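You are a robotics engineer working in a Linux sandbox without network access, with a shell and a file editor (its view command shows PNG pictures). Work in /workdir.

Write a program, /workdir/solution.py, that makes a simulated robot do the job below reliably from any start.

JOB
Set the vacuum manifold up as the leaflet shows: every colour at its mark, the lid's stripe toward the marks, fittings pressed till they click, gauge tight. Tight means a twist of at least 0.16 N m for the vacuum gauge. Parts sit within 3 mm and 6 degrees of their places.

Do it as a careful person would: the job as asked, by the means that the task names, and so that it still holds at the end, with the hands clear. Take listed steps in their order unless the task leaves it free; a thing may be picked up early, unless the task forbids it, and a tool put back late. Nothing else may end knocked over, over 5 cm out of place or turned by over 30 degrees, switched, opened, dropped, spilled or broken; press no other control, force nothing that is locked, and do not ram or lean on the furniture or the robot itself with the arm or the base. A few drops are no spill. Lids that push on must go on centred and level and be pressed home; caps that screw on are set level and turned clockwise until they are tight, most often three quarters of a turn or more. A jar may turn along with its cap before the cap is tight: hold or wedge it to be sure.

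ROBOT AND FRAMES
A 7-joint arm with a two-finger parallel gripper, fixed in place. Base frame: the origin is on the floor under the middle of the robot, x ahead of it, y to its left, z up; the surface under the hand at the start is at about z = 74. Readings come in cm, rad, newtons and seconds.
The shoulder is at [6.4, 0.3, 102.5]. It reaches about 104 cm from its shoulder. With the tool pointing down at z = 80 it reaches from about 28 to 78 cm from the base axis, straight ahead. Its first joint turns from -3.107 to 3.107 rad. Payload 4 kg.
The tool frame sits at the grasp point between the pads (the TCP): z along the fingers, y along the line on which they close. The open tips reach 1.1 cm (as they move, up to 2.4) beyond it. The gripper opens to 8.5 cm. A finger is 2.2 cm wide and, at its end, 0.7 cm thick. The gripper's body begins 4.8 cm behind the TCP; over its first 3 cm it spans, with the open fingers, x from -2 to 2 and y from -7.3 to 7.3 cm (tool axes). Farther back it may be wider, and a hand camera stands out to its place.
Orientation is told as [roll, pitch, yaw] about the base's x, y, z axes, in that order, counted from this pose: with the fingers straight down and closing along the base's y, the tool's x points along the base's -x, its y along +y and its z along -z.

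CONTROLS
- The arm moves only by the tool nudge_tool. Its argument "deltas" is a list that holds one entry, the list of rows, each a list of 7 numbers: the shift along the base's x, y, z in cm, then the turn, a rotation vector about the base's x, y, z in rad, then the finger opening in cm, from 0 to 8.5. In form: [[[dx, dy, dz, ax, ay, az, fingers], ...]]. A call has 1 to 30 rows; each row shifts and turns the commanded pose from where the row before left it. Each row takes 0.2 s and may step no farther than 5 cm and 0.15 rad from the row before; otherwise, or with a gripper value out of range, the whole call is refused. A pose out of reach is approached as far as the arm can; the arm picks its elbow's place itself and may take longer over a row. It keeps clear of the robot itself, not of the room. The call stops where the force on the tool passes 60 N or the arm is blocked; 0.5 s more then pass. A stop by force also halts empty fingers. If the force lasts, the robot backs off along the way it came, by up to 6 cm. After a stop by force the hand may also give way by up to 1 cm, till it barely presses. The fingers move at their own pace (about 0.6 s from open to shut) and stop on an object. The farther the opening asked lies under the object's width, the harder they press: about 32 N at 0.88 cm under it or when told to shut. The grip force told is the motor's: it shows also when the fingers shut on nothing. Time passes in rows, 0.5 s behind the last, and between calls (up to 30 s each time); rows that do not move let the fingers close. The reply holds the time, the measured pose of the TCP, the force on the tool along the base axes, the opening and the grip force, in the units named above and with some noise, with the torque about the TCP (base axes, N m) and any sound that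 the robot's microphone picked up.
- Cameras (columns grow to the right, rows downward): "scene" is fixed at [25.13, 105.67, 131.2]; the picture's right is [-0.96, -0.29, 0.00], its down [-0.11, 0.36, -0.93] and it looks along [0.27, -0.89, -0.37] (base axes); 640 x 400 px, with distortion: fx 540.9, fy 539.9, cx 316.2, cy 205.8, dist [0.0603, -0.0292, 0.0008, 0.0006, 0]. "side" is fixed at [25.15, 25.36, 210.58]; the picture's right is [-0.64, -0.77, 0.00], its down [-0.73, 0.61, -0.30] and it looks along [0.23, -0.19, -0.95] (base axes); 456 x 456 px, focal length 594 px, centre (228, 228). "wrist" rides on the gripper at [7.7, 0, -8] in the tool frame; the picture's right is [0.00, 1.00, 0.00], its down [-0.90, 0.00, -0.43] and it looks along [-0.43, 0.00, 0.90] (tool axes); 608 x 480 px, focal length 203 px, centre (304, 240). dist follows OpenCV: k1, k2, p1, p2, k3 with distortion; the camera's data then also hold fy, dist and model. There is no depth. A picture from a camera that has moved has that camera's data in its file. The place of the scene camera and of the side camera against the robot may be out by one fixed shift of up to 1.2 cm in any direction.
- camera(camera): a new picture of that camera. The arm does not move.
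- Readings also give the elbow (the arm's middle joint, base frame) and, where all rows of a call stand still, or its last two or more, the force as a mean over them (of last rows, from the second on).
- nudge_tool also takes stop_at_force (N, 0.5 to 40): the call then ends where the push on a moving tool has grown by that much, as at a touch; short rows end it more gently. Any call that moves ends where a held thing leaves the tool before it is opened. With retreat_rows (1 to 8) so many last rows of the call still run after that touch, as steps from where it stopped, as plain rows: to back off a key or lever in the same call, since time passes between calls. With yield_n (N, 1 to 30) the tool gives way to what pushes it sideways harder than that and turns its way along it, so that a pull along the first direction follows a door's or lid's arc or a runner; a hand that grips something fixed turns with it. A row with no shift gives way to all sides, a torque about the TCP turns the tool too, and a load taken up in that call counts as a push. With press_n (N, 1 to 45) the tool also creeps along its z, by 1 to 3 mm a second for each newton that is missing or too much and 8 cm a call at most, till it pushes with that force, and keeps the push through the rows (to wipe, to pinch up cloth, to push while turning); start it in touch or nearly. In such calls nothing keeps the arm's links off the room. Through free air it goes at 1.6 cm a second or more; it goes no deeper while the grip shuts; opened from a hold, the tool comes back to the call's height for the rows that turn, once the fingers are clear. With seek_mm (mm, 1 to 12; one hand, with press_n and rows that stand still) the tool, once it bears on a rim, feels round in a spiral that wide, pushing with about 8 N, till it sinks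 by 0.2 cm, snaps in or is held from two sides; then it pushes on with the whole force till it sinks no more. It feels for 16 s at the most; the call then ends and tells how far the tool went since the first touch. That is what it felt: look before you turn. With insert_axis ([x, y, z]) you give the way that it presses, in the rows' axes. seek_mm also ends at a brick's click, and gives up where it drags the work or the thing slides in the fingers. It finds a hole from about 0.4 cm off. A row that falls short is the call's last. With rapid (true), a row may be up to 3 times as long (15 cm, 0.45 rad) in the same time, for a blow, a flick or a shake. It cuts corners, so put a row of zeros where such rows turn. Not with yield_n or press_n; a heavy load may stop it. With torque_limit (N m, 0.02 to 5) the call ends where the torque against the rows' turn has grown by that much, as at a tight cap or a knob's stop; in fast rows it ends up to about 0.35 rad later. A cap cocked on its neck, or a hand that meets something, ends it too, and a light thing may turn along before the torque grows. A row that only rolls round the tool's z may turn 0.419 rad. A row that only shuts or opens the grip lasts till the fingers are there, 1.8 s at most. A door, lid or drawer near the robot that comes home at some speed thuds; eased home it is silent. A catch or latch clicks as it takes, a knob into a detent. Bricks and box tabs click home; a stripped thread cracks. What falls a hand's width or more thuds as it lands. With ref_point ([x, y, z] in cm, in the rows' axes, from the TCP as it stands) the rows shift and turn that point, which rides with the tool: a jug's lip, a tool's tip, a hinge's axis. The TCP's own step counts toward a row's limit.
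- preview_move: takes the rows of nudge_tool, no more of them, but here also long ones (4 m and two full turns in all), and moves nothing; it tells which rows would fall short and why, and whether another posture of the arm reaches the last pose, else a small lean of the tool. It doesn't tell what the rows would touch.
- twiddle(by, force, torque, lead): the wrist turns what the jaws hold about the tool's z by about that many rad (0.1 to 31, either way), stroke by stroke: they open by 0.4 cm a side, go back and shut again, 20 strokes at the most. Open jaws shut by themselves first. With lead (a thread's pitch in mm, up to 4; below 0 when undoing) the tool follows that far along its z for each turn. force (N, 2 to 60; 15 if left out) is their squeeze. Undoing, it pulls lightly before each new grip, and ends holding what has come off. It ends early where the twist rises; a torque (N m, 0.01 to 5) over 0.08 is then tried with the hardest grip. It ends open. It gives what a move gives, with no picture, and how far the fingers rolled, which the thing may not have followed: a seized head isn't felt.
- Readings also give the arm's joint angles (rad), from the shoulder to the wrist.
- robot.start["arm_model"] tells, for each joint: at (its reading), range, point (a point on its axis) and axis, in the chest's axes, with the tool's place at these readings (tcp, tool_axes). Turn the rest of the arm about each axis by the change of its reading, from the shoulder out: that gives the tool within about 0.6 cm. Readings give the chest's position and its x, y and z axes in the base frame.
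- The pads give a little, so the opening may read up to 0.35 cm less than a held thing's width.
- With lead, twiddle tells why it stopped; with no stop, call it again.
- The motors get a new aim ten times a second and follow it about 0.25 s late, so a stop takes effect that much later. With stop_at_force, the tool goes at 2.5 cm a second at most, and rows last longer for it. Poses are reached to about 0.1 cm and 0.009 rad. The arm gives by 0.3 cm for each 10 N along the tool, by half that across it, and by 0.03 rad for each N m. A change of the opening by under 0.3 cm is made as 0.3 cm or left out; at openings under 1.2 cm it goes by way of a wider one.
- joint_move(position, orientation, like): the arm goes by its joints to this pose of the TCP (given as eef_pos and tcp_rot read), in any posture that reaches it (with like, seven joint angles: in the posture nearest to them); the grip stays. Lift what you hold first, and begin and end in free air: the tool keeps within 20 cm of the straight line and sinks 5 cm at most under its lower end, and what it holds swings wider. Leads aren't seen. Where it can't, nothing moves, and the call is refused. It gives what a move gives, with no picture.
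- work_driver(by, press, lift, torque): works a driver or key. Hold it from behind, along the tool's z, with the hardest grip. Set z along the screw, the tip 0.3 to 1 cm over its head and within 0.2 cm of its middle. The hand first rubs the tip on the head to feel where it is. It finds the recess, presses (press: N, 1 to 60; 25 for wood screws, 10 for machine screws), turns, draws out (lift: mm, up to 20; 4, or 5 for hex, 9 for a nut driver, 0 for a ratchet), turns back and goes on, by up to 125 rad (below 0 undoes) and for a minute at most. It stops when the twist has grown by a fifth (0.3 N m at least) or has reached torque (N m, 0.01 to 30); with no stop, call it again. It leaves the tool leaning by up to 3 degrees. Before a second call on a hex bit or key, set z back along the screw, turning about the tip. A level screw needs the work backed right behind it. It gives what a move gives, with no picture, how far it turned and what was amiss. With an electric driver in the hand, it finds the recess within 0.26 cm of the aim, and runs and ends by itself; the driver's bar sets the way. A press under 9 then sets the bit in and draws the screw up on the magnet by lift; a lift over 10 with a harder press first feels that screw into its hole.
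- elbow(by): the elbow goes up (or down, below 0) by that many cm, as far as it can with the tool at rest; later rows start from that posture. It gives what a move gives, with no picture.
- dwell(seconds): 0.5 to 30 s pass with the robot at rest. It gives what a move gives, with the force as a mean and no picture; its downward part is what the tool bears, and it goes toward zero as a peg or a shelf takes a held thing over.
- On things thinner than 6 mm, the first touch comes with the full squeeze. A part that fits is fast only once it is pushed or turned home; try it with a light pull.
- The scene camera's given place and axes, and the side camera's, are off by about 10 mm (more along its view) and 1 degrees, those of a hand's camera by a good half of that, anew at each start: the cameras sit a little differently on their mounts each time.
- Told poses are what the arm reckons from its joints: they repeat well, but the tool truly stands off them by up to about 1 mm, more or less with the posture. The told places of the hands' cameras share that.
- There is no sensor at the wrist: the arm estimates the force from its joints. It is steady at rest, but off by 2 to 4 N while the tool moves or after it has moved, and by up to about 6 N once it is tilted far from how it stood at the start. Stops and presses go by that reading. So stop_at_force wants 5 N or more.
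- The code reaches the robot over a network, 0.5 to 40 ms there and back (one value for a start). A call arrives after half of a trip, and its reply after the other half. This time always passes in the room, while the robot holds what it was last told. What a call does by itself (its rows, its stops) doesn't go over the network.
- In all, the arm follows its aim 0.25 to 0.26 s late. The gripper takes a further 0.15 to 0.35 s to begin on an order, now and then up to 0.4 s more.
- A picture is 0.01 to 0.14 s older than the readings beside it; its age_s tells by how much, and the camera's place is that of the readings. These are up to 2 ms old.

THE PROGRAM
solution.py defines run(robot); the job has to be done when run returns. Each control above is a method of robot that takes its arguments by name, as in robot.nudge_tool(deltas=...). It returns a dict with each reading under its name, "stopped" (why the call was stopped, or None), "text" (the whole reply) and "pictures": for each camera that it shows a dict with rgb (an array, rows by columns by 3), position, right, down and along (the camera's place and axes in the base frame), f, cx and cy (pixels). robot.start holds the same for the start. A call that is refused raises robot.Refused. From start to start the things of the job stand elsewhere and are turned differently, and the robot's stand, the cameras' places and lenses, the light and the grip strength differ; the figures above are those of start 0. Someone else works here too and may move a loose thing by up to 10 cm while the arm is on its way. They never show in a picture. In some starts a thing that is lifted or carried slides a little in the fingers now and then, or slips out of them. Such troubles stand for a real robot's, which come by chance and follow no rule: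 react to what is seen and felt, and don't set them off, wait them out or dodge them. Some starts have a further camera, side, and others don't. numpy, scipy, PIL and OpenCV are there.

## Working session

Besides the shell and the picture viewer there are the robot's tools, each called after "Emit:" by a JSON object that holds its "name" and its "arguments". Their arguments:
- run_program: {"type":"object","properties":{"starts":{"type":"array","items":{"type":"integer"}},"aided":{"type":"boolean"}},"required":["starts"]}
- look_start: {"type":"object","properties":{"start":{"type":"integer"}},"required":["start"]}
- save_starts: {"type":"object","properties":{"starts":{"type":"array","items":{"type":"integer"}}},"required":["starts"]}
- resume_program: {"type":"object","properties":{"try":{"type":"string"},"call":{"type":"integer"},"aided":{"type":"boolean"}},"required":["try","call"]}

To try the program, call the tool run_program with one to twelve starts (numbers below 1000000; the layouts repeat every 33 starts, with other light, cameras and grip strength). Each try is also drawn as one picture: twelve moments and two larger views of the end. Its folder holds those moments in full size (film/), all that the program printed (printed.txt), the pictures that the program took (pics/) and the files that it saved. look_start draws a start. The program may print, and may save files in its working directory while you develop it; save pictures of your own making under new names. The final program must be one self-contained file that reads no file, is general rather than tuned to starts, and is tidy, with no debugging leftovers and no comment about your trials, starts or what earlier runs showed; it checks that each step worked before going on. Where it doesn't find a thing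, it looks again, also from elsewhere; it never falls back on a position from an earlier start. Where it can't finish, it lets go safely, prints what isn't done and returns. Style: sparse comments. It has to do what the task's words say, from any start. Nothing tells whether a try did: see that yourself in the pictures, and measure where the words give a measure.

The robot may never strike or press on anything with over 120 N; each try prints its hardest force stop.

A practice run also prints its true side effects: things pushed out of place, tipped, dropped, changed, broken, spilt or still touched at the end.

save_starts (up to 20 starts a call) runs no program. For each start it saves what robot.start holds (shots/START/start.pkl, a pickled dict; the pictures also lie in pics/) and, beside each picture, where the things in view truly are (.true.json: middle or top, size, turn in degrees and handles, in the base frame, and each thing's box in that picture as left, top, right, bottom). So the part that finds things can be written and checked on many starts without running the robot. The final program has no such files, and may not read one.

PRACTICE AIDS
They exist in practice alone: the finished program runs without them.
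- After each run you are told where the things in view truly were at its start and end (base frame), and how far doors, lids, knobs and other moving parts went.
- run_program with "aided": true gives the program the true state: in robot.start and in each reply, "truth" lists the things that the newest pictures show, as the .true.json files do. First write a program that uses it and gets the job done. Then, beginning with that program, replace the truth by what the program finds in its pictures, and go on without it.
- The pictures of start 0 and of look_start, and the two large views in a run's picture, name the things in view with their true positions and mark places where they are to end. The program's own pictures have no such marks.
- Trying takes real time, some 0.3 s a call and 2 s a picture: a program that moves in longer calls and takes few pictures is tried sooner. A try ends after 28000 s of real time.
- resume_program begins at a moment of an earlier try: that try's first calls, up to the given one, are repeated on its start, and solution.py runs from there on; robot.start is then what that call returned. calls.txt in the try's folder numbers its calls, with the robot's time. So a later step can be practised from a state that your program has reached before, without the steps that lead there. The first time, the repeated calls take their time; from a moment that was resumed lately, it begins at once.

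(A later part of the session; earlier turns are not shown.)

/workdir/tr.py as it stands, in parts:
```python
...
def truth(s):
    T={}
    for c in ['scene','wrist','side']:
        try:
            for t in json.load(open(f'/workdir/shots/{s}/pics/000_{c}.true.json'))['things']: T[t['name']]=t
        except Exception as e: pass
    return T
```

```bash
cd /workdir; cat src/e_arm.py src/f_find.py
```

```text
# ---------------------------------------------------------------- the arm

SHOULDER = np.array([6.0, 0.0, 102.49])
UPPER, FORE, HAND = 42.08, 31.44, 30.95
Q_HIGH = np.array([3.054, 2.199, 3.054, 2.53, 3.054, 2.042, 3.054])
Q_LOW = np.array([-3.054, -2.199, -3.054, 0.035, -3.054, -2.042, -3.054])
OPEN = 8.5


def axis_turns(angles, i, j):
    M = np.tile(np.eye(3), (len(angles), 1, 1))
    M[:, i, i], M[:, j, j], M[:, j, i], M[:, i, j] = np.cos(angles), np.cos(angles), np.sin(angles), -np.sin(angles)
    return M


def postures(pose, swivel=np.linspace(-0.9, 0.9, 19)):
    """Joint angles that reach a tool pose, for each elbow swivel and both wrist branches."""
    wrist = pose.p - HAND * pose.R[:, 2] - SHOULDER
    d = np.linalg.norm(wrist)
    if not 25 < d < UPPER + FORE - 0.6:
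        return np.zeros((0, 7)), np.zeros(0)
    u = wrist / d
    along = (UPPER ** 2 - FORE ** 2 + d * d) / (2 * d)
    up = unit(Z - u[2] * u)
    elbow = along * u + np.sqrt(UPPER ** 2 - along ** 2) * (np.outer(np.cos(swivel), up) + np.outer(np.sin(swivel), np.cross(u, up)))
    q1, q2 = np.arctan2(elbow[:, 1], elbow[:, 0]), np.arccos(elbow[:, 2] / UPPER)
    A = axis_turns(q1, 0, 1) @ axis_turns(q2, 2, 0)
    fore = np.einsum("nji,nj->ni", A, (wrist - elbow) / FORE)
    q3, q4 = np.arctan2(-fore[:, 1], fore[:, 0]), np.arccos(np.clip(fore[:, 2], -1, 1))
    M = (A @ axis_turns(-q3, 0, 1) @ axis_turns(q4, 2, 0)).transpose(0, 2, 1) @ (pose.R * [-1, -1, 1])
    q5, q6, q7 = -np.arctan2(M[:, 1, 2], M[:, 0, 2]), np.arccos(np.clip(M[:, 2, 2], -1, 1)), -np.arctan2(M[:, 2, 1], -M[:, 2, 0])
    return np.r_[np.c_[q1, q2, q3, q4, q5, q6, q7], np.c_[q1, q2, q3, q4, wrap(q5 + PI), -q6, wrap(q7 + PI)]], np.r_[swivel, swivel]


def room(q):
    return np.minimum(q - Q_LOW, Q_HIGH - q).min(-1)


def forward(q):
    """The tool's pose and the Jacobian at these joint angles."""
    R, p, axes, points = np.eye(3), SHOULDER, [], []
    for axis, length, angle in zip((Z, Y, -Z, Y, -Z, Y, -Z), (0, 0, UPPER, 0, FORE, 0, HAND), q):
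        axes.append(R @ axis), points.append(p)
        R = R @ turn(axis * angle)
        p = p + length * R[:, 2]
    return Pose(p, R * [-1, -1, 1]), np.r_[np.cross(axes, p - np.array(points)).T / 30, np.transpose(axes)]


def sample(poses, step=2.5, swing=0.13):
    out = []
    for a, b in zip(poses, poses[1:]):
        twist = a.twist_to(b)
        n = int(max(np.linalg.norm(twist[:3]) / step, np.linalg.norm(twist[3:]) / swing)) + 1
        out += [a.moved(twist * (k + 1) / n) for k in range(n)]
    return out


def track(q, poses):
    """The joint angles that the arm ends with after following the poses, or None if it cannot follow them."""
    least = min(0.06, room(q) - 0.02)
    for goal in sample([forward(q)[0], *poses]) + [poses[-1]]:
        pose, J = forward(q)
        step = J.T @ np.linalg.solve(J @ J.T + 1e-6 * np.eye(6), pose.twist_to(goal) / (30, 30, 30, 1, 1, 1))
        q = q + step
        if room(q) < least or q[3] < 0.2 or np.abs(step).max() > 0.45:
            return None
    return q


def aimed(spin=0.0, lean=0.0, toward=0.0):
    """Fingers down with the camera toward the heading `spin`, then leant so that they point toward the heading `toward`."""
    return turn(level(toward - PI / 2) * lean) @ turn(Z * (spin + PI)) @ DOWN


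class Arm:
    """The robot's moves. `pose` is the measured pose of the tool and `aim` the commanded one."""

    def __init__(self, robot):
        self.robot, self.grip = robot, OPEN
        self.read(robot.start)

    def read(self, reply, aim=None):
        self.reply, self.stopped = reply, reply["stopped"]
        self.pose = Pose(reply["eef_pos"], Rotation.from_euler("xyz", reply["tcp_rot"]).as_matrix() @ DOWN)
        self.q, self.opening, self.force = np.array(reply["joint angles"]), reply["opening"], np.array(reply["force"])
        self.aim = self.pose if aim is None or self.stopped else aim
        return not self.stopped

    def send(self, poses, **options):
        for i in range(0, len(poses), 30):
            part = poses[i:i + 30]
            rows = [[*map(float, a.twist_to(b)), self.grip] for a, b in zip([self.aim] + part, part)]
            if not self.read(self.robot.nudge_tool(deltas=[rows], **options), None if "press_n" in options else part[-1]):
                return False
        return True

    def move(self, *poses, step=4.0, swing=0.14, grip=None, **options):
        if grip is not None:
            self.grip = float(np.clip(grip, 0, OPEN))
        rows = []
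        for a, b in zip((self.aim,) + poses, poses):
            rows += rows[-1:] + sample([a, b], step, swing)
        return self.send(rows, **options)

    def stay(self, rows=1, grip=None, **options):
        if grip is not None:
            self.grip = float(np.clip(grip, 0, OPEN))
        return self.send([self.aim] * rows, **options)

    def jump(self, pose, q):
        angles = Rotation.from_matrix(pose.R @ DOWN).as_euler("xyz")
        try:
            return self.read(self.robot.joint_move(position=pose.p.tolist(), orientation=angles.tolist(), like=q.tolist()))
        except self.robot.Refused:
            return False


def routes(start, goal, obstacles, opening, load=None):
    """Ways from one pose to another that keep clear of the obstacles, the shortest first."""
    def gap(pose):
        hand = obstacles.hand_gap(pose, opening)
        return hand if load is None else min(hand, obstacles.gap(pose(load)))

    need = min(1.2, gap(start) - 0.1, gap(goal) - 0.1)
    w = rotvec(goal.R @ start.R.T)
    turns = [[start.R, goal.R]]
    if np.linalg.norm(w) > 0.8:
        spin = 2 * np.arctan2(w[2] * np.tan(np.linalg.norm(w) / 2), np.linalg.norm(w))
        spin -= 2 * PI * np.sign(spin)
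        lean = rotvec(turn(-Z * spin) @ goal.R @ start.R.T)
        turns.append([turn(Z * spin * t) @ turn(lean * t) @ start.R for t in np.linspace(0, 1, 7)])
    for rotations in turns:
        found = 0
        for rise in (None, 0, 3, 6, 10, 15):
            ends = [start.p, goal.p] if rise is None else [np.r_[e.p[:2], max(start.p[2], goal.p[2]) + rise] for e in (start, goal)]
            way = [Pose(ends[0] + (ends[1] - ends[0]) * k / (len(rotations) - 1), R) for k, R in enumerate(rotations)]
            way = [pose for pose in way if np.abs(start.twist_to(pose)).max() > 1e-6 and np.abs(goal.twist_to(pose)).max() > 1e-6] + [goal]
            if found < 2 and all(gap(pose) > need for pose in sample([start, *way], 2.0)):
                found += 1
                yield way


def plan(q, start, goal, obstacles, opening, load=None, then=()):
    """A clear way that the arm can follow, with the joint angles at its end."""
    for way in routes(start, goal, obstacles, opening, load):
        end = track(q, way)
        if end is not None and (not then or track(end, list(then)) is not None):
            return way, end
    return None, None


# ---------------------------------------------------------------- finding things

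def blobs(view, kind, least=6):
    """Picture centres and areas of the patches of one kind of surface."""
    mask = ((view.share(kind) > 0.5) & (view.free > 0)).astype(np.uint8)
    _, _, stats, centres = cv2.connectedComponentsWithStats(mask)
    keep = np.nonzero(stats[1:, 4] >= least)[0] + 1
    return centres[keep], stats[keep, 4]


def find_tank(views):
    guesses = []
    for view in views:
        spots = {c: view.on_plane(blobs(view, c)[0], TABLE + MARK_Z) for c in COLOURS}
        x = dict(zip(ORDER, PLACES))
        for a, b in combinations(COLOURS, 2):
            for p in spots[a]:
                for q in spots[b][np.abs(np.linalg.norm(spots[b] - p, axis=1) / (x[b] - x[a]) - 1) < 0.12]:
                    pose = flat((p + q) / 2, heading(q - p)) * Pose((-(x[a] + x[b]) / 2, -MARK_Y, -MARK_Z))
                    miss = [np.linalg.norm(spots[c] - pose((x[c], MARK_Y, MARK_Z)), axis=1).min(initial=1.0) for c in COLOURS]
                    guesses.append((sum(miss), pose, view))
    fits = [fit_flat(MARKS, pose, [view], reaches=(5, 3, 2)) for _, pose, view in sorted(guesses, key=lambda g: g[0])[:6]]
    best = max(fits, key=lambda f: f.score * min(f.count, 100), default=None)
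    return best.pose if best and best.score > 0.35 else None


def calibrate(lens, tank, views):
    """Refines the camera's place on the tool, and the tank's pose, from views of the marks."""
    for _ in range(3):
        seen = []
        for view in views:
            own = fit_flat(MARKS, tank, [view], rise=0.5, spin=0.05, reaches=(12, 8, 5, 3, 2))
            points, uv, normal, owner = outline(MARKS, own.pose, view)
            if own.score > 0.4 and len(uv) > 40:
                offset, strength = find_edges(MARKS, view, uv, normal, owner, 2.5)
                k = strength > 0.5
                seen.append((view, points[k], (uv + normal * offset[:, None])[k], normal[k], np.c_[PLACES[owner[k]], np.full((k.sum(), 2), (MARK_Y, MARK_Z))]))

        def solve(x):
            return MOUNT * Pose(x[:3], turn(x[3:6])), tank.moved(np.r_[x[6:9], 0, 0, x[9]])

        def misses(x):
            mount, pose = solve(x)
            out = [x[:3] / 0.6, x[3:6] / 0.01, x[10:] / 0.05]
            for view, points, uv, normal, middle in seen:
                points = middle + (points - middle) * (1 + x[10], 1 + x[11], 1)
                out.append(((view.project(pose(points), view.tool * mount)[0] - uv) * normal).sum(1))
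            return np.concatenate(out)

        result = least_squares(misses, np.zeros(12), loss="soft_l1", f_scale=0.5)
        lens.mount, tank = solve(result.x)
        for view in views:
            view.draw_gripper()
    return tank, len(seen), float(np.median(np.abs(result.fun)))


def consensus(views, kind, points, blur=0.0, least=1):
    """How well the views that see each point agree on a kind of surface there; nan where too few see it."""
    total, count = np.zeros(points.shape[:-1]), np.zeros(points.shape[:-1])
    for view in views:
        uv, depth = view.project(points)
        image = view.share(kind)
        if blur:
            image = cv2.GaussianBlur(image, (0, 0), blur * view.f / max(view.eye.p[2] - TABLE - 2, 8))
        seen = (depth > 1) & view.open_at(uv)
        total += look_up(image, uv) * seen
        count += seen
    return np.where(count >= least, total / np.maximum(count, 1), np.nan)


def lattice(*axes):
    return np.stack(np.meshgrid(*axes, indexing="ij"), -1)


def sweep(thing, views, area):
    """The best few places for a large flat thing within an area (x0, x1, y0, y1)."""
    xs, ys = np.arange(area[0], area[1], 0.5), np.arange(area[2], area[3], 0.5)
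    maps = [np.nan_to_num(consensus(views, kind, lattice(xs, ys, [TABLE + z])[:, :, 0]), nan=0.25).astype(np.float32) for kind, z, _, _ in thing.probes]
    best = []
    for yaw in np.arange(0, 2 * PI, deg(5)):
        score = 0
        for image, (_, _, weight, points) in zip(maps, thing.probes):
            cells = np.round(points @ turn(Z * yaw)[:2, :2].T * 2).astype(int)
            r = np.abs(cells).max()
            kernel = np.zeros((2 * r + 1, 2 * r + 1), np.float32)
            np.add.at(kernel, tuple((cells + r).T), weight / len(points))
            score = score + cv2.filter2D(image, -1, kernel, borderType=cv2.BORDER_CONSTANT)
        i, j = np.unravel_index(score.argmax(), score.shape)
        best.append((score[i, j], flat((xs[i], ys[j], TABLE + thing.floor), yaw)))
    return [pose for _, pose in sorted(best, key=lambda b: -b[0])[:4]]


def seeds(views, kind, area, taken, blur, count=5):
    """Points in space where the views agree on a patch of one kind of surface."""
    step = 0.6 if area[3] - area[2] > 45 else 0.35
    points = lattice(np.arange(area[0], area[1], step), np.arange(area[2], area[3], step), TABLE + np.arange(0.6, 9.5, step))
    score = np.nan_to_num(consensus(views, kind, points, blur, least=2))
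    peaks = np.nonzero((score == maximum_filter(score, int(1.6 / step) * 2 - 1)) & (score > 0.25))
    points, score = points[peaks], score[peaks]
    for solid in taken:
        keep = solid.distance(points) > 0.2
        points, score = points[keep], score[keep]
    out = []
    for point in points[np.argsort(-score)]:
        if len(out) < count and all(np.linalg.norm(point - other) > 1.3 for other in out):
            out.append(point)
    return out


def best_views(views, point, count=3):
    """The nearest views that see a point, as far as possible from different sides."""
    views = sorted((v for v in views if v.sees(point[None])[0]), key=lambda v: np.linalg.norm(v.eye.p - point))
    return views[:count]


def refine(thing, pose, views, blockers, reaches=(4, 3, 2, 1.5), **more):
    if isinstance(thing, (PartsTray, LidTray, Tank)):
        return fit_flat(thing.model, pose, views, reaches=reaches)
    return fit_free(thing.model, pose, views, thing.pivot, spin=thing.spin, reaches=reaches, blockers=blockers, **more)


def merit(result):
    return result.score * min(1, result.count / 50) if result.pose.p[2] > TABLE - 1 else 0


def locate(thing, views, area, blockers=(), taken=()):
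    """Searches an area for a thing. Gives the best fit, or None."""
    fits = []
    if not thing.keys:
        for pose in sweep(thing, views, area):
            if thing.model is None:
                return Fit(pose, 1, 100)
            fits.append(refine(thing, pose, best_views(views, pose.p, 4), blockers, (8, 6, 4, 3, 2)))
    marks = [(s.kind, p) for s in thing.model if s.kind not in ("any", "lighter") for p in (s.centre, (s.centre + s.points[-20:].mean(0)) / 2, (s.centre + s.points[:20].mean(0)) / 2)]
    rotations = np.array([turn(Z * yaw) @ R for R in thing.rests for yaw in np.arange(0, 2 * PI, PI / 12) if abs(R[2, 2]) < 0.99 or yaw < 0.1 or thing.spin > 0.1])
    for kind, key in thing.keys:
        for seed in seeds(views, kind, area, taken, 0.6 * thing.radius):
            near = best_views(views, seed)
            score = sum(np.nan_to_num(consensus(near, k, seed + rotations @ (p - key)), nan=0.3) for k, p in marks)
            score = score - 10 * (seed[2] - (rotations @ key)[:, 2] < TABLE - 0.8)
            chosen = []
            for R in rotations[np.argsort(-score)]:
                if len(chosen) < 10 and all(between(R[:, 2], other[:, 2]) > 0.45 or thing.spin > 0.1 and R[:, 0] @ other[:, 0] < 0 for other in chosen):
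                    chosen.append(R)
            rough = [refine(thing, Pose(seed - R @ key, R), near[:2], blockers, (4, 3), spacing=3) for R in chosen]
            fits += [refine(thing, f.pose, near, blockers, (3, 2, 1.5)) for f in sorted(rough, key=merit)[-2:]]
    best = max(fits, key=merit, default=None)
    return best if best and merit(best) > thing.least else None
```

```bash
cd /workdir; cat dev/lib.py dev/xb.py dev/x4.py dev/tf.py dev/x1.py dev/x3.py; cat pr.sh vp.py tr.py; ls runs shots | head -80; nproc
```

```text
import sys,glob,pickle,os
sys.path.insert(0,'/workdir')
_ns={}
for _f in sorted(glob.glob('/workdir/src/[a-y]_*.py')):
    exec(compile(open(_f).read(),_f,'exec'),globals())
from mont import mont
np.set_printoptions(precision=3,suppress=True,linewidth=200)
def draw(view,items,centre=None,half=40,zoom=5,blockers=()):
    im=np.clip(view.rgb*255,0,255).astype(np.uint8)[:,:,::-1]
    if centre is None: c=view.centre; 
    else: c=view.project(centre)[0]
    hx,hy=(half,half) if np.isscalar(half) else half
    M=np.array([[zoom,0,zoom*(hx-c[0])],[0,zoom,zoom*(hy-c[1])]],float)
    im=cv2.warpAffine(im,M,(int(2*hx*zoom),int(2*hy*zoom)),flags=cv2.INTER_CUBIC)
    for model,pose in items:
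        P,uv,n,o=outline(model,pose,view,1.5,blockers)
        for u in uv@M[:,:2].T+M[:,2]: cv2.circle(im,(int(round(u[0])),int(round(u[1]))),1 if zoom>2 else 0,(255,0,255),-1)
    return im
from scipy.optimize import least_squares
def hull_dist(view,pts,uv):
    a=view.project(pts)[0]; o=cv2.convexHull(a.astype(np.float32),returnPoints=False).ravel(); a=a[o]
    s=np.roll(a,-1,0)-a; n=np.c_[s[:,1],-s[:,0]]/(np.linalg.norm(s,axis=1)[:,None]+1e-9)
    return (uv@n.T-(a*n).sum(1)).max(1)
def measure(fn,par,inst,sig=(1,1,1,.1,.1,.3),reaches=(5,3,2,2),blockers=(),psig=0.3,quiet=False):
    """inst: list of [pose, views, extra kwargs]"""
    names=list(par); p=np.array([par[k] for k in names],float); p0=p.copy(); sig=np.array(sig,float)
    poses=[i[0] for i in inst]
    for reach in reaches:
        obs=[]
        for j,i in enumerate(inst):
            m=fn(**dict(zip(names,p)),**(i[2] if len(i)>2 else {}))
            for v in i[1]:
                P,uv,n,o=outline(m,poses[j],v,1.5,blockers)
                if not len(uv): continue
                off,s=find_edges(m,v,uv,n,o,reach); k=s>0.4
                obs.append((j,v,(uv+n*off[:,None])[k],o[k]))
        def res(x):
            out=[(x[:len(p)]-p0)/psig]; ms=[fn(**dict(zip(names,x[:len(p)])),**(i[2] if len(i)>2 else {})) for i in inst]
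            T=[poses[j].moved(x[len(p)+6*j:len(p)+6*j+6]) for j in range(len(inst))]
            for j in range(len(inst)): out.append(x[len(p)+6*j:len(p)+6*j+6]/sig)
            for j,v,uv,o in obs:
                for k in set(o): out.append(hull_dist(v,T[j](ms[j][k].points),uv[o==k]))
            return np.concatenate(out)
        r=least_squares(res,np.r_[p,np.zeros(6*len(inst))],loss='cauchy',f_scale=reach/4,max_nfev=12,diff_step=None)
        p=r.x[:len(p)]; poses=[poses[j].moved(r.x[len(p)+6*j:len(p)+6*j+6]) for j in range(len(inst))]
    if not quiet:
        print({k:round(float(v),3) for k,v in zip(names,p)},'mad %.2f'%np.median(np.abs(r.fun)))
        for q in poses: print('   ',q.p,'yaw %.1f'%np.degrees(q.yaw),'z',q.R[:,2])
    return dict(zip(names,p)),poses
def load(run,mount=None):
    L=pickle.load(open(glob.glob(f'/workdir/runs/{run}*/log.pkl')[0],'rb'))
    lens=Lens()
    if mount: lens.mount=Pose(*pickle.load(open(mount,'rb')))
    return L,[View(l,l['opening'],lens) for l in L if 'right' in l and l['rgb'].shape[1]==608]
def loadx(run):
    d=glob.glob(f'/workdir/runs/{run}*')[0]
    L=pickle.load(open(d+'/log.pkl','rb')); st=pickle.load(open(d+'/state.pkl','rb'))
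    lens=Lens(); lens.mount=Pose(*st['mount']); lens.table=st['table']
    return [View(l,l['opening'],lens) for l in L],Pose(*st['tank'])
import pickle, time, os
np.set_printoptions(precision=3, suppress=True, linewidth=200)
class X_:
    def __init__(s, robot, state=None):
        s.robot = robot; s.arm = Arm(robot); s.lens = Lens(); s.log = []; s.t0 = time.time()
        if state:
            d = pickle.load(open(state, "rb")); s.lens.mount = Pose(*d["mount"]); s.lens.table = d["table"]; s.tank = Pose(*d["tank"])
            s.arm.grip = s.arm.opening
    def save(s):
        pickle.dump(dict(mount=(s.lens.mount.p, s.lens.mount.R), table=s.lens.table, tank=(s.tank.p, s.tank.R)), open("state.pkl", "wb"))
        pickle.dump(s.log, open("log.pkl", "wb"))
    def look(s):
        p = dict(s.robot.camera(camera="wrist")["pictures"]["wrist"]); p["opening"] = s.arm.opening; s.log.append(p)
        return View(p, s.arm.opening, s.lens)
    def say(s, tag, goal=None, text=False):
        a = s.arm
        print(tag, "t %.1f" % a.reply["clock"], a.pose.p, "" if goal is None else "err %s %.3f" % (a.pose.p - goal.p, np.linalg.norm(rotvec(goal.R @ a.pose.R.T))), "F", a.force, "op", a.opening, a.reply["gripper_force"], a.stopped or "", a.q.round(2))
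        if text: print("   TEXT", a.reply["text"].replace("\n", " | "))
    def go(s, *poses, tag="go", text=False, **kw):
        r = s.arm.move(*poses, **kw); s.say(tag, poses[-1], text); return r
    def jump(s, pose):
        Q, sw = postures(pose)
        q = Q[np.argmin(-4 * np.minimum(room(Q), 0.35) + 0.5 * np.abs(sw) + 0.3 * np.abs(Q[:, 4]))]
        r = s.arm.jump(pose, q); s.say("jump %s" % r, pose)
    def at(s, target, R, off):
        return Pose(np.array(target, float) - R @ np.array(off, float), R)
def run(robot):
    s = X_(robot); a = s.arm
    View(robot.start["pictures"]["wrist"], a.opening, s.lens)
    s.jump(Pose((52, 0, 102), aimed(0, 0.25, 0)))
    V = [s.look()]
    tank = find_tank(V); print("tank", tank.p, np.degrees(tank.yaw))
    M = tank((0, MARK_Y, MARK_Z)); row = tank.p[0]
    ob = Obstacles(tank_solids(tank) + [Box(Pose(), (20, tank.p[1] + 13, 74), (100, 70, 83.2)), Box(Pose(), (20, -70, 74), (100, tank.p[1] - 15, 83.5)), Box(Pose(), (20, -70, 74), (100, 70, 77)), Box(Pose(), (row + 13, -70, 74), (120, 70, 96))])
    def go(P):
        t = time.time(); way, q = plan(a.q, a.aim, P, ob, 8.5)
        if way is None: print("no way", P.p); return False
        a.move(*way); print("go", len(way), "plan %.2f" % (time.time() - t), "dq", np.abs(q - a.q).max().round(2), a.pose.p - P.p, a.stopped); return True
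    def vantage(C, T):
        out = []
        rad = heading(C - SHOULDER)
        for lean in (0, 12, 24, 36, 48):
            for spin in (0, -30, 30):
                R = aimed(rad + deg(spin), deg(lean), rad); P = Pose(C - R @ MOUNT.p, R); l = (P * MOUNT).inv()(T); u = l[:2] / l[2]
                if abs(u[0]) < 0.8 and -0.9 < u[1] < 0.05 and len(postures(P)[0]): out.append((lean / 50 + abs(spin) / 100 + abs(u[1] + 0.35), P))
        return any(go(P) for _, P in sorted(out, key=lambda o: o[0]))
    for spin, lean, toward, off in [(110, 5, 0, (7, 0, 14)), (60, 30, 90, (4, 0, 15)), (-60, 30, -90, (4, 0, 15)), (-120, 10, 0, (7, 0, 14))]:
        if go(s.at(M, aimed(deg(spin), deg(lean), deg(toward)), off)): V.append(s.look())
    for h in np.arange(4, 14):
        P = s.at(M, aimed(0, deg(5), 0), (8, 0, h))
        if ob.hand_gap(P, 8.5) > 1.4 and go(P): V.append(s.look()); break
    s.tank, n, mad = calibrate(s.lens, tank, V); print("cal", s.tank.p, np.degrees(s.tank.yaw), n, mad, s.lens.mount.p, rotvec(MOUNT.R.T @ s.lens.mount.R))
    y = tank.p[1]
    for C, T in [((row - 2, y + 16, 104), (row - 8, y + 22, 75)), ((row - 2, y + 38, 104), (row - 8, y + 32, 75))]:
        if vantage(np.array(C), np.array(T)): s.look()
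    for dx, dy in ((-12, 33), (-12, 21), (0, 21), (0, 33)):
        if vantage(np.array((row + dx, y + dy, 94.5)), np.array((row + dx - 1, y + dy, 75))): s.look()
    for C, T in [((row, y - 24, 104), (row - 2, y - 30, 75)), ((row, y - 46, 104), (row - 2, y - 40, 75))]:
        if vantage(np.array(C), np.array(T)): s.look()
    for dx, dy in ((-12, -40), (-12, -26)):
        if vantage(np.array((row + dx, y + dy, 94.5)), np.array((row + dx - 1, y + dy, 75))): s.look()
    s.save(); print("real", time.time() - s.t0)
from lib import *
from tr import truth
import time
def scene(s,close=False):
    V,T=loadx(f'010_start{s}'); tr=truth(s)
    W=[v for v in V[:1]+V[-10:] if close or v.eye.p[2]>102]
    area=(T.p[0]-30,T.p[0]+28,-66,56)
    tank=Tank('tank'); tank.pose=T; out=[tank]; t0=time.time(); line=[]
    things=[Leaflet('leaflet'),PartsTray('tray1'),LidTray('tray2'),Lid('manifold lid'),Rack('collection rack'),Gauge('gauge')]+[Tube(c) for c in COLOURS]+[Column(c) for c in COLOURS]+[Stopcock(c) for c in COLOURS]+[Plug('blanking plug')]
    for th in things:
        bl=[b for o in out if isinstance(o,PartsTray) for b in o.solids(o.pose)[1:]]
        tk=[b for o in out for b in o.solids(o.pose)]+[Box(T,(-12.5,-6,0),(18.6,5.2,10))]
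        f=locate(th,W,area,bl,tk); n=th.name.replace(' tube',' collection tube').replace(' column',' filter column')
        if f is None: line.append(th.name+' NONE'); continue
        th.pose=f.pose; out.append(th); e=''
        if n in tr:
            c=th.pose({Rack:(0,0,3.93),Lid:(0,0,1.33),Stopcock:(.29,0,1.6)}.get(type(th),(0,0,th.length/2))); d=np.linalg.norm(c-tr[n]['centre'])
            e=' e%.2f'%d+('!!' if d>.4 else '')
        line.append('%s %.2f%s'%(th.name.split()[0][:3]+th.name.split()[-1][:4],f.score,e))
    print(s,'%.0fs'%(time.time()-t0),' | '.join(line))
    return V,out
if __name__=='__main__':
    ims=[]
    for s in sys.argv[2:]:
        V,out=scene(int(s),sys.argv[1]=='c'); items=[(o.model,o.pose) for o in out if o.model]
        t1=[o for o in out if o.name=='tray1'][0]; t2=[o for o in out if o.name=='tray2'][0]
        ims+=[draw(V[-9],items,t1.pose([6,0,1]),(128,110),3),draw(V[-3],items,t2.pose([0,0,1]),(192,165),2)]
    mont(ims,2,'../v/a.png')
def run(robot):
    s = X_(robot); a = s.arm
    print(os.listdir("/workdir") if os.path.exists("/workdir") else "no workdir", os.getcwd())
    View(robot.start["pictures"]["wrist"], a.opening, s.lens)
    s.jump(Pose((54, 0, 102), aimed(0, 0.25, 0)))
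    V = [s.look()]
    tank = find_tank(V); print("tank", tank.p, np.degrees(tank.yaw))
    M = tank((0, MARK_Y, MARK_Z))
    r = robot.preview_move(deltas=[[[0, 0, 0, 0, 0, 2.0, 8.5], [0, 0, 0, 0, 0, 2.0, 8.5], [40, 0, 0, 0, 0, 0, 8.5]]]); print({k: v for k, v in r.items() if k not in ("pictures", "truth")})
    r = robot.preview_move(deltas=[[[0, 10, 0, 0, 0, 1.0, 8.5]]]); print({k: v for k, v in r.items() if k not in ("pictures", "truth")})
    for spin, lean, toward, off in [(110, 0, 0, (7, 0, 14)), (60, 30, 90, (4, 0, 15)), (0, 0, 0, (8, 0, 13.5)), (-60, 30, -90, (4, 0, 15)), (-120, 0, 0, (7, 0, 14))]:
        s.go(s.at(M, aimed(deg(spin), deg(lean), deg(toward)), off), step=4.5, swing=0.14); V.append(s.look())
    P = s.at(M, aimed(0, deg(20), 0), (5, 0, 4))
    s.go(P + 8 * Z, P); V.append(s.look())
    s.tank, n, mad = calibrate(s.lens, tank, V); print("cal", s.tank.p, np.degrees(s.tank.yaw), n, mad, s.lens.mount.p, rotvec(MOUNT.R.T @ s.lens.mount.R))
    s.go(P + 12 * Z)
    for i in range(3): a.stay(1); s.say("stay")
    s.save()
    W = []
    for spin in (-40, 40):
        P = s.at(s.tank(GAUGE_PORT), aimed(deg(spin)), (5, 0, 7)); s.go(P); W.append(s.look())
    nut = fit(NUT, s.tank.moved, [.3, .3, .2, 1e-4, 1e-4, .02], W); port = nut.pose(GAUGE_PORT); print("nut", port, s.tank(GAUGE_PORT), nut.score)
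    W = []
    for spin in (0, -80):
        P = s.at((52.5, -41, 77), aimed(deg(spin)), (4, 0, 9)); s.go(P); W.append(s.look())
    g = fit_free(GAUGE, flat((52.5, -41, 75.05)), W, tilt=0.02, spin=1e-4, reaches=(12, 8, 5, 3, 2)); print("gauge", g.pose.p, g.pose.R[:, 2], g.score)
    R = aimed(deg(-40)); G = Pose(g.pose((0, 0, 2.0)) + finger_tip(4.0) * Z, R)
    s.go(G + 5 * Z, grip=6.0); s.go(G, step=1.5); a.stay(1, grip=0); s.say("shut", text=True)
    s.go(G + 12 * Z, step=2); s.look()
    H = Pose(port + (2.0 + finger_tip(4.0) + 0.6) * Z, aimed(deg(-20)))
    s.go(H + 3 * Z, H, step=2); s.look()
    s.go(H + (-2.0) * Z, step=0.15, stop_at_force=6, text=True); s.look()
    a.stay(2); s.say("stay"); a.stay(2); s.say("stay")
    s.save()
    for k in range(3):
        a.read(robot.twiddle(by=12.0, force=15, torque=0.22, lead=1.0)); s.say("twiddle", text=True)
        a.grip = a.opening
        if k == 0: s.look()
    s.look()
    s.go(a.pose + 10 * Z, step=1.5); s.look()
    s.save(); print("real", time.time() - s.t0)
def run(robot):
    s = X_(robot, "/workdir/runs/007_start1/state.pkl"); a = s.arm
    s.go(Pose((56, 0, 95), aimed(0)), grip=8.5)
    s.go(Pose((62, 3, 92), aimed(0)))
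    cmd = a.pose.p.copy(); R0 = a.pose.R
    def step(d, n, wait=0):
        nonlocal cmd
        d = np.array(d, float); cmd = cmd + d
        a.send([[*map(float, d / n), 0, 0, 0, 8.5]] * n + [[0.0] * 6 + [8.5]] * wait); print("step", d, n, wait, "err", a.pose.p - cmd, rotvec(a.pose.R @ R0.T), "F", a.force)
    for d, n, w in [((0, 0, 0), 5, 0), ((0, 0, -2), 2, 0), ((0, 0, 0), 5, 0), ((0, 0, 2), 2, 0), ((0, 0, -2), 8, 0), ((0, 0, 2), 2, 3), ((0, 0, -2), 8, 3), ((0.05, 0, 0), 1, 0), ((0.05, 0, 0), 1, 0), ((0, 0.05, 0), 1, 0), ((0, 0.05, 0), 1, 0), ((0, 0, -0.2), 2, 0), ((-0.1, -0.1, 0), 1, 0), ((0, 0, -0.2), 2, 0),
                    ((0, 5, 0), 2, 0), ((0, 0, 0), 10, 0), ((0, -5, 0), 2, 0), ((0, 0, -1), 5, 0), ((5, 0, 0), 2, 0), ((0, 0, -1), 5, 0), ((-5, 0, 0), 2, 0), ((0, 0, -1), 5, 0)]:
        step(d, n, w)
    f = flat((55.754, 12.021, 75.506), PI)
    G = Pose(f((0, 0, 1.2)) + finger_tip(1.2) * Z, aimed(0))
    s.go(G + 8 * Z, grip=2.6); s.go(G + 1 * Z, step=2.0); s.go(G, step=0.3); a.stay(1, grip=0); s.say("shut"); G = a.pose
    hold = G.inv() * f
    s.go(G + 2 * Z, G + 14 * Z, Pose((58, -10, 93), aimed(0)))
    port = np.array([63.93, -36.27, 77.73]); R = aimed(0)
    H = Pose(port + 0.3 * Z - R @ hold.p, R)
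    s.go(H + 8 * Z, H + 1 * Z); s.go(H + (0.17, 0, 0), step=0.3); s.look()
    a.stay(2, press_n=6, seek_mm=2); s.say("seek", H, text=True); s.look()
    s.go(a.pose + 1.0 * Z, step=0.3); s.go(a.pose + (-0.85) * Z, step=0.2, stop_at_force=5); s.say("in", H)
    a.stay(1, grip=2.4); G = a.pose; s.go(G + 3 * Z); s.look()
    s.go(Pose(G.p + 3 * Z, aimed(deg(-80)))); s.look(); s.go(G + 3 * Z); s.go(G, step=0.5); a.stay(1, grip=0)
    s.go(Pose(a.pose.p, aimed(deg(-40))), text=True, swing=0.1); s.look()
    for k in range(10):
        a.send([[0, 0, -0.1, 0, 0, 0, 0.0], [0] * 7, [0] * 7]); s.say("push", H, text=(k == 0 or "lick" in a.reply["text"]))
        if a.force[2] > 35: break
    s.look()
    a.send([[0, 0, 0.1, 0, 0, 0, 0.0]] * 6); s.say("ease", H)
    s.go(Pose(a.pose.p, aimed(deg(0))), swing=0.05, torque_limit=0.1, text=True); s.look()
    s.go(a.pose + 0.6 * Z, step=0.1, stop_at_force=6, text=True); s.look()
    a.stay(1, grip=2.4); s.go(a.pose + 4 * Z); s.look()
    s.save(); print("real", time.time() - s.t0)
#!/bin/bash
cat /workdir/runs/$1*/printed.txt | sed -e 's/| chest position[^|]*| chest axes[^|]*//; s/| joint angles[^|]*| elbow[^|]*//; s/| joints allow[^|]*//; s/clock: [^|]*| eef_pos[^|]*| tcp_rot[^|]*| force[^|]*//' | cut -c1-${2:-400}
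import sys,glob
from mont import mont
# usage: vp.py run cols scale x0,y0,x1,y1|- idx...
d=glob.glob(f'/workdir/runs/{sys.argv[1]}*')[0]; f=sorted(glob.glob(d+'/pics/*_wrist.png'))[1:]
crop=None if sys.argv[4]=='-' else [int(x) for x in sys.argv[4].split(',')]
idx=[int(i) for i in sys.argv[5:]] or range(len(f))
mont([f[i] for i in idx],int(sys.argv[2]),'/workdir/v/a.png',float(sys.argv[3]),crop=crop,labels=list(idx))
import json
def truth(s):
    T={}
    for c in ['scene','wrist','side']:
        try:
            for t in json.load(open(f'/workdir/shots/{s}/pics/000_{c}.true.json'))['things']: T[t['name']]=t
        except Exception as e: pass
    return T
runs:
003_start1
004_start1
005_start1
006_start6
007_start1
008_start1
009_start1
010_start0
010_start12
010_start15
010_start2
010_start22
010_start25
010_start28
010_start31

shots:
0
1
10
11
12
13
14
15
16
17
18
19
2
20
21
22
23
24
25
26
27
28
29
3
30
31
32
4
5
6
7
8
9
2
```

View /workdir/start0/pics/000_side.png

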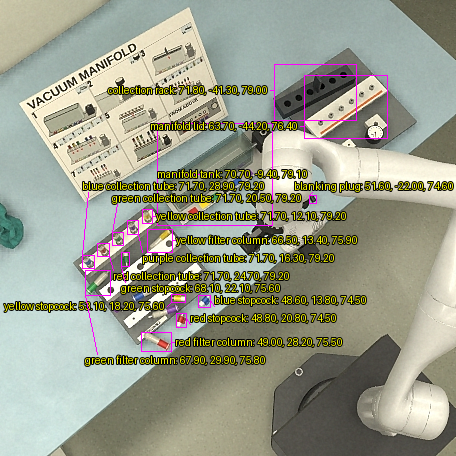

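View /workdir/start0/pics/000_scene.png

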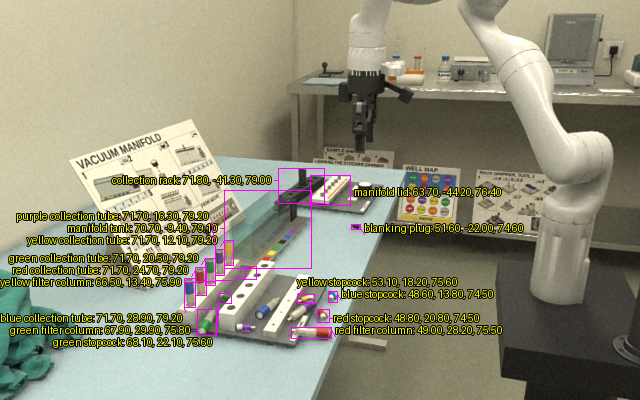

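```bash
cd /workdir; python3 -c "
from tr import truth
import json
t=truth(0)
for k,v in list(t.items())[:30]: print(k,{a:b for a,b in v.items() if a not in('name','box')})
" | cut -c1-220; cat mont.py; ls runs/010_start0 runs/010_start0/pics | head -40
```

```text
manifold tank {'centre': [70.7, -9.4, 79.1], 'size': [31.0, 11.0, 10.2], 'yaw': -94.0, 'tilt': 0, 'foot_top_z': [74.0, 84.2]}
collection rack {'centre': [71.8, -41.3, 79.0], 'size': [21.1, 4.5, 7.9], 'yaw': 79.0, 'tilt': 0, 'foot_top_z': [75.1, 83.0]}
manifold lid {'centre': [63.7, -44.2, 76.4], 'size': [22.4, 5.8, 2.7], 'yaw': -94.0, 'tilt': 0, 'foot_top_z': [75.1, 77.8]}
red collection tube {'centre': [71.7, 24.7, 79.2], 'size': [1.6, 1.6, 7.6], 'yaw': -90.0, 'tilt': 0, 'foot_top_z': [75.4, 83.0]}
yellow collection tube {'centre': [71.7, 12.1, 79.2], 'size': [1.6, 1.6, 7.6], 'yaw': -90.0, 'tilt': 0, 'foot_top_z': [75.4, 83.0]}
green collection tube {'centre': [71.7, 20.5, 79.2], 'size': [1.6, 1.6, 7.6], 'yaw': -90.0, 'tilt': 0, 'foot_top_z': [75.4, 83.0]}
blue collection tube {'centre': [71.7, 28.9, 79.2], 'size': [1.6, 1.6, 7.6], 'yaw': -90.0, 'tilt': 0, 'foot_top_z': [75.4, 83.0]}
purple collection tube {'centre': [71.7, 16.3, 79.2], 'size': [1.6, 1.6, 7.6], 'yaw': -90.0, 'tilt': 0, 'foot_top_z': [75.4, 83.0]}
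red stopcock {'centre': [48.8, 20.8, 74.5], 'size': [1.2, 1.8, 3.2], 'yaw': -149.0, 'tilt': 90, 'foot_top_z': [73.6, 75.4]}
red filter column {'centre': [49.0, 28.2, 75.5], 'size': [1.9, 1.9, 7.0], 'yaw': -108.0, 'tilt': 100, 'foot_top_z': [73.8, 77.2]}
yellow stopcock {'centre': [53.1, 18.2, 75.6], 'size': [1.2, 1.8, 3.2], 'yaw': -45.0, 'tilt': 90, 'foot_top_z': [74.7, 76.5]}
yellow filter column {'centre': [66.5, 13.4, 75.9], 'size': [1.9, 1.9, 7.0], 'yaw': 12.0, 'tilt': 88, 'foot_top_z': [74.6, 77.2]}
green stopcock {'centre': [68.1, 22.1, 75.6], 'size': [1.2, 1.8, 3.2], 'yaw': 59.0, 'tilt': 90, 'foot_top_z': [74.7, 76.5]}
green filter column {'centre': [67.9, 29.9, 75.8], 'size': [1.9, 1.9, 7.0], 'yaw': -173.0, 'tilt': 90, 'foot_top_z': [74.7, 77.0]}
blanking plug {'centre': [51.6, -22.0, 74.6], 'size': [1.2, 1.2, 2.4], 'yaw': -13.0, 'tilt': 90, 'foot_top_z': [74.0, 75.2]}
blue stopcock {'centre': [48.6, 13.8, 74.5], 'size': [1.2, 1.8, 3.2], 'yaw': -173.0, 'tilt': 90, 'foot_top_z': [73.6, 75.4]}
import sys,cv2,numpy as np
def mont(ims,cols,out,scale=1,rot=False,crop=None,labels=None):
    a=[]
    for k,i in enumerate(ims):
        if isinstance(i,str): i=cv2.imread(i)
        if crop: i=i[crop[1]:crop[3],crop[0]:crop[2]]
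        if rot: i=cv2.rotate(i,cv2.ROTATE_180)
        i=cv2.resize(i,None,fx=scale,fy=scale,interpolation=cv2.INTER_CUBIC if scale>=1 else cv2.INTER_AREA)
        if labels: cv2.putText(i,str(labels[k]),(4,18),0,0.6,(0,0,255),2)
        a.append(i)
    h=max(i.shape[0] for i in a); w=max(i.shape[1] for i in a)
    a=[np.pad(i,((0,h-i.shape[0]),(0,w-i.shape[1]),(0,0))) for i in a]
    while len(a)%cols: a.append(a[0]*0)
    cv2.imwrite(out,np.vstack([np.hstack(a[i:i+cols]) for i in range(0,len(a),cols)]))
runs/010_start0:
calls.txt
film
film.png
log.pkl
pics
printed.txt
solution.py
state.pkl

runs/010_start0/pics:
000_scene.json
000_scene.png
000_side.json
000_side.png
000_wrist.json
000_wrist.png
003_wrist.json
003_wrist.png
005_wrist.json
005_wrist.png
008_wrist.json
008_wrist.png
010_wrist.json
010_wrist.png
013_wrist.json
013_wrist.png
015_wrist.json
015_wrist.png
018_wrist.json
018_wrist.png
020_wrist.json
020_wrist.png
022_wrist.json
022_wrist.png
024_wrist.json
024_wrist.png
027_wrist.json
027_wrist.png
029_wrist.json
```

```bash
cd /workdir; python3 vp.py 010_start28 3 0.85 - 6 7 8 9 10 11 12 13 14
```

```text
(no output)
```

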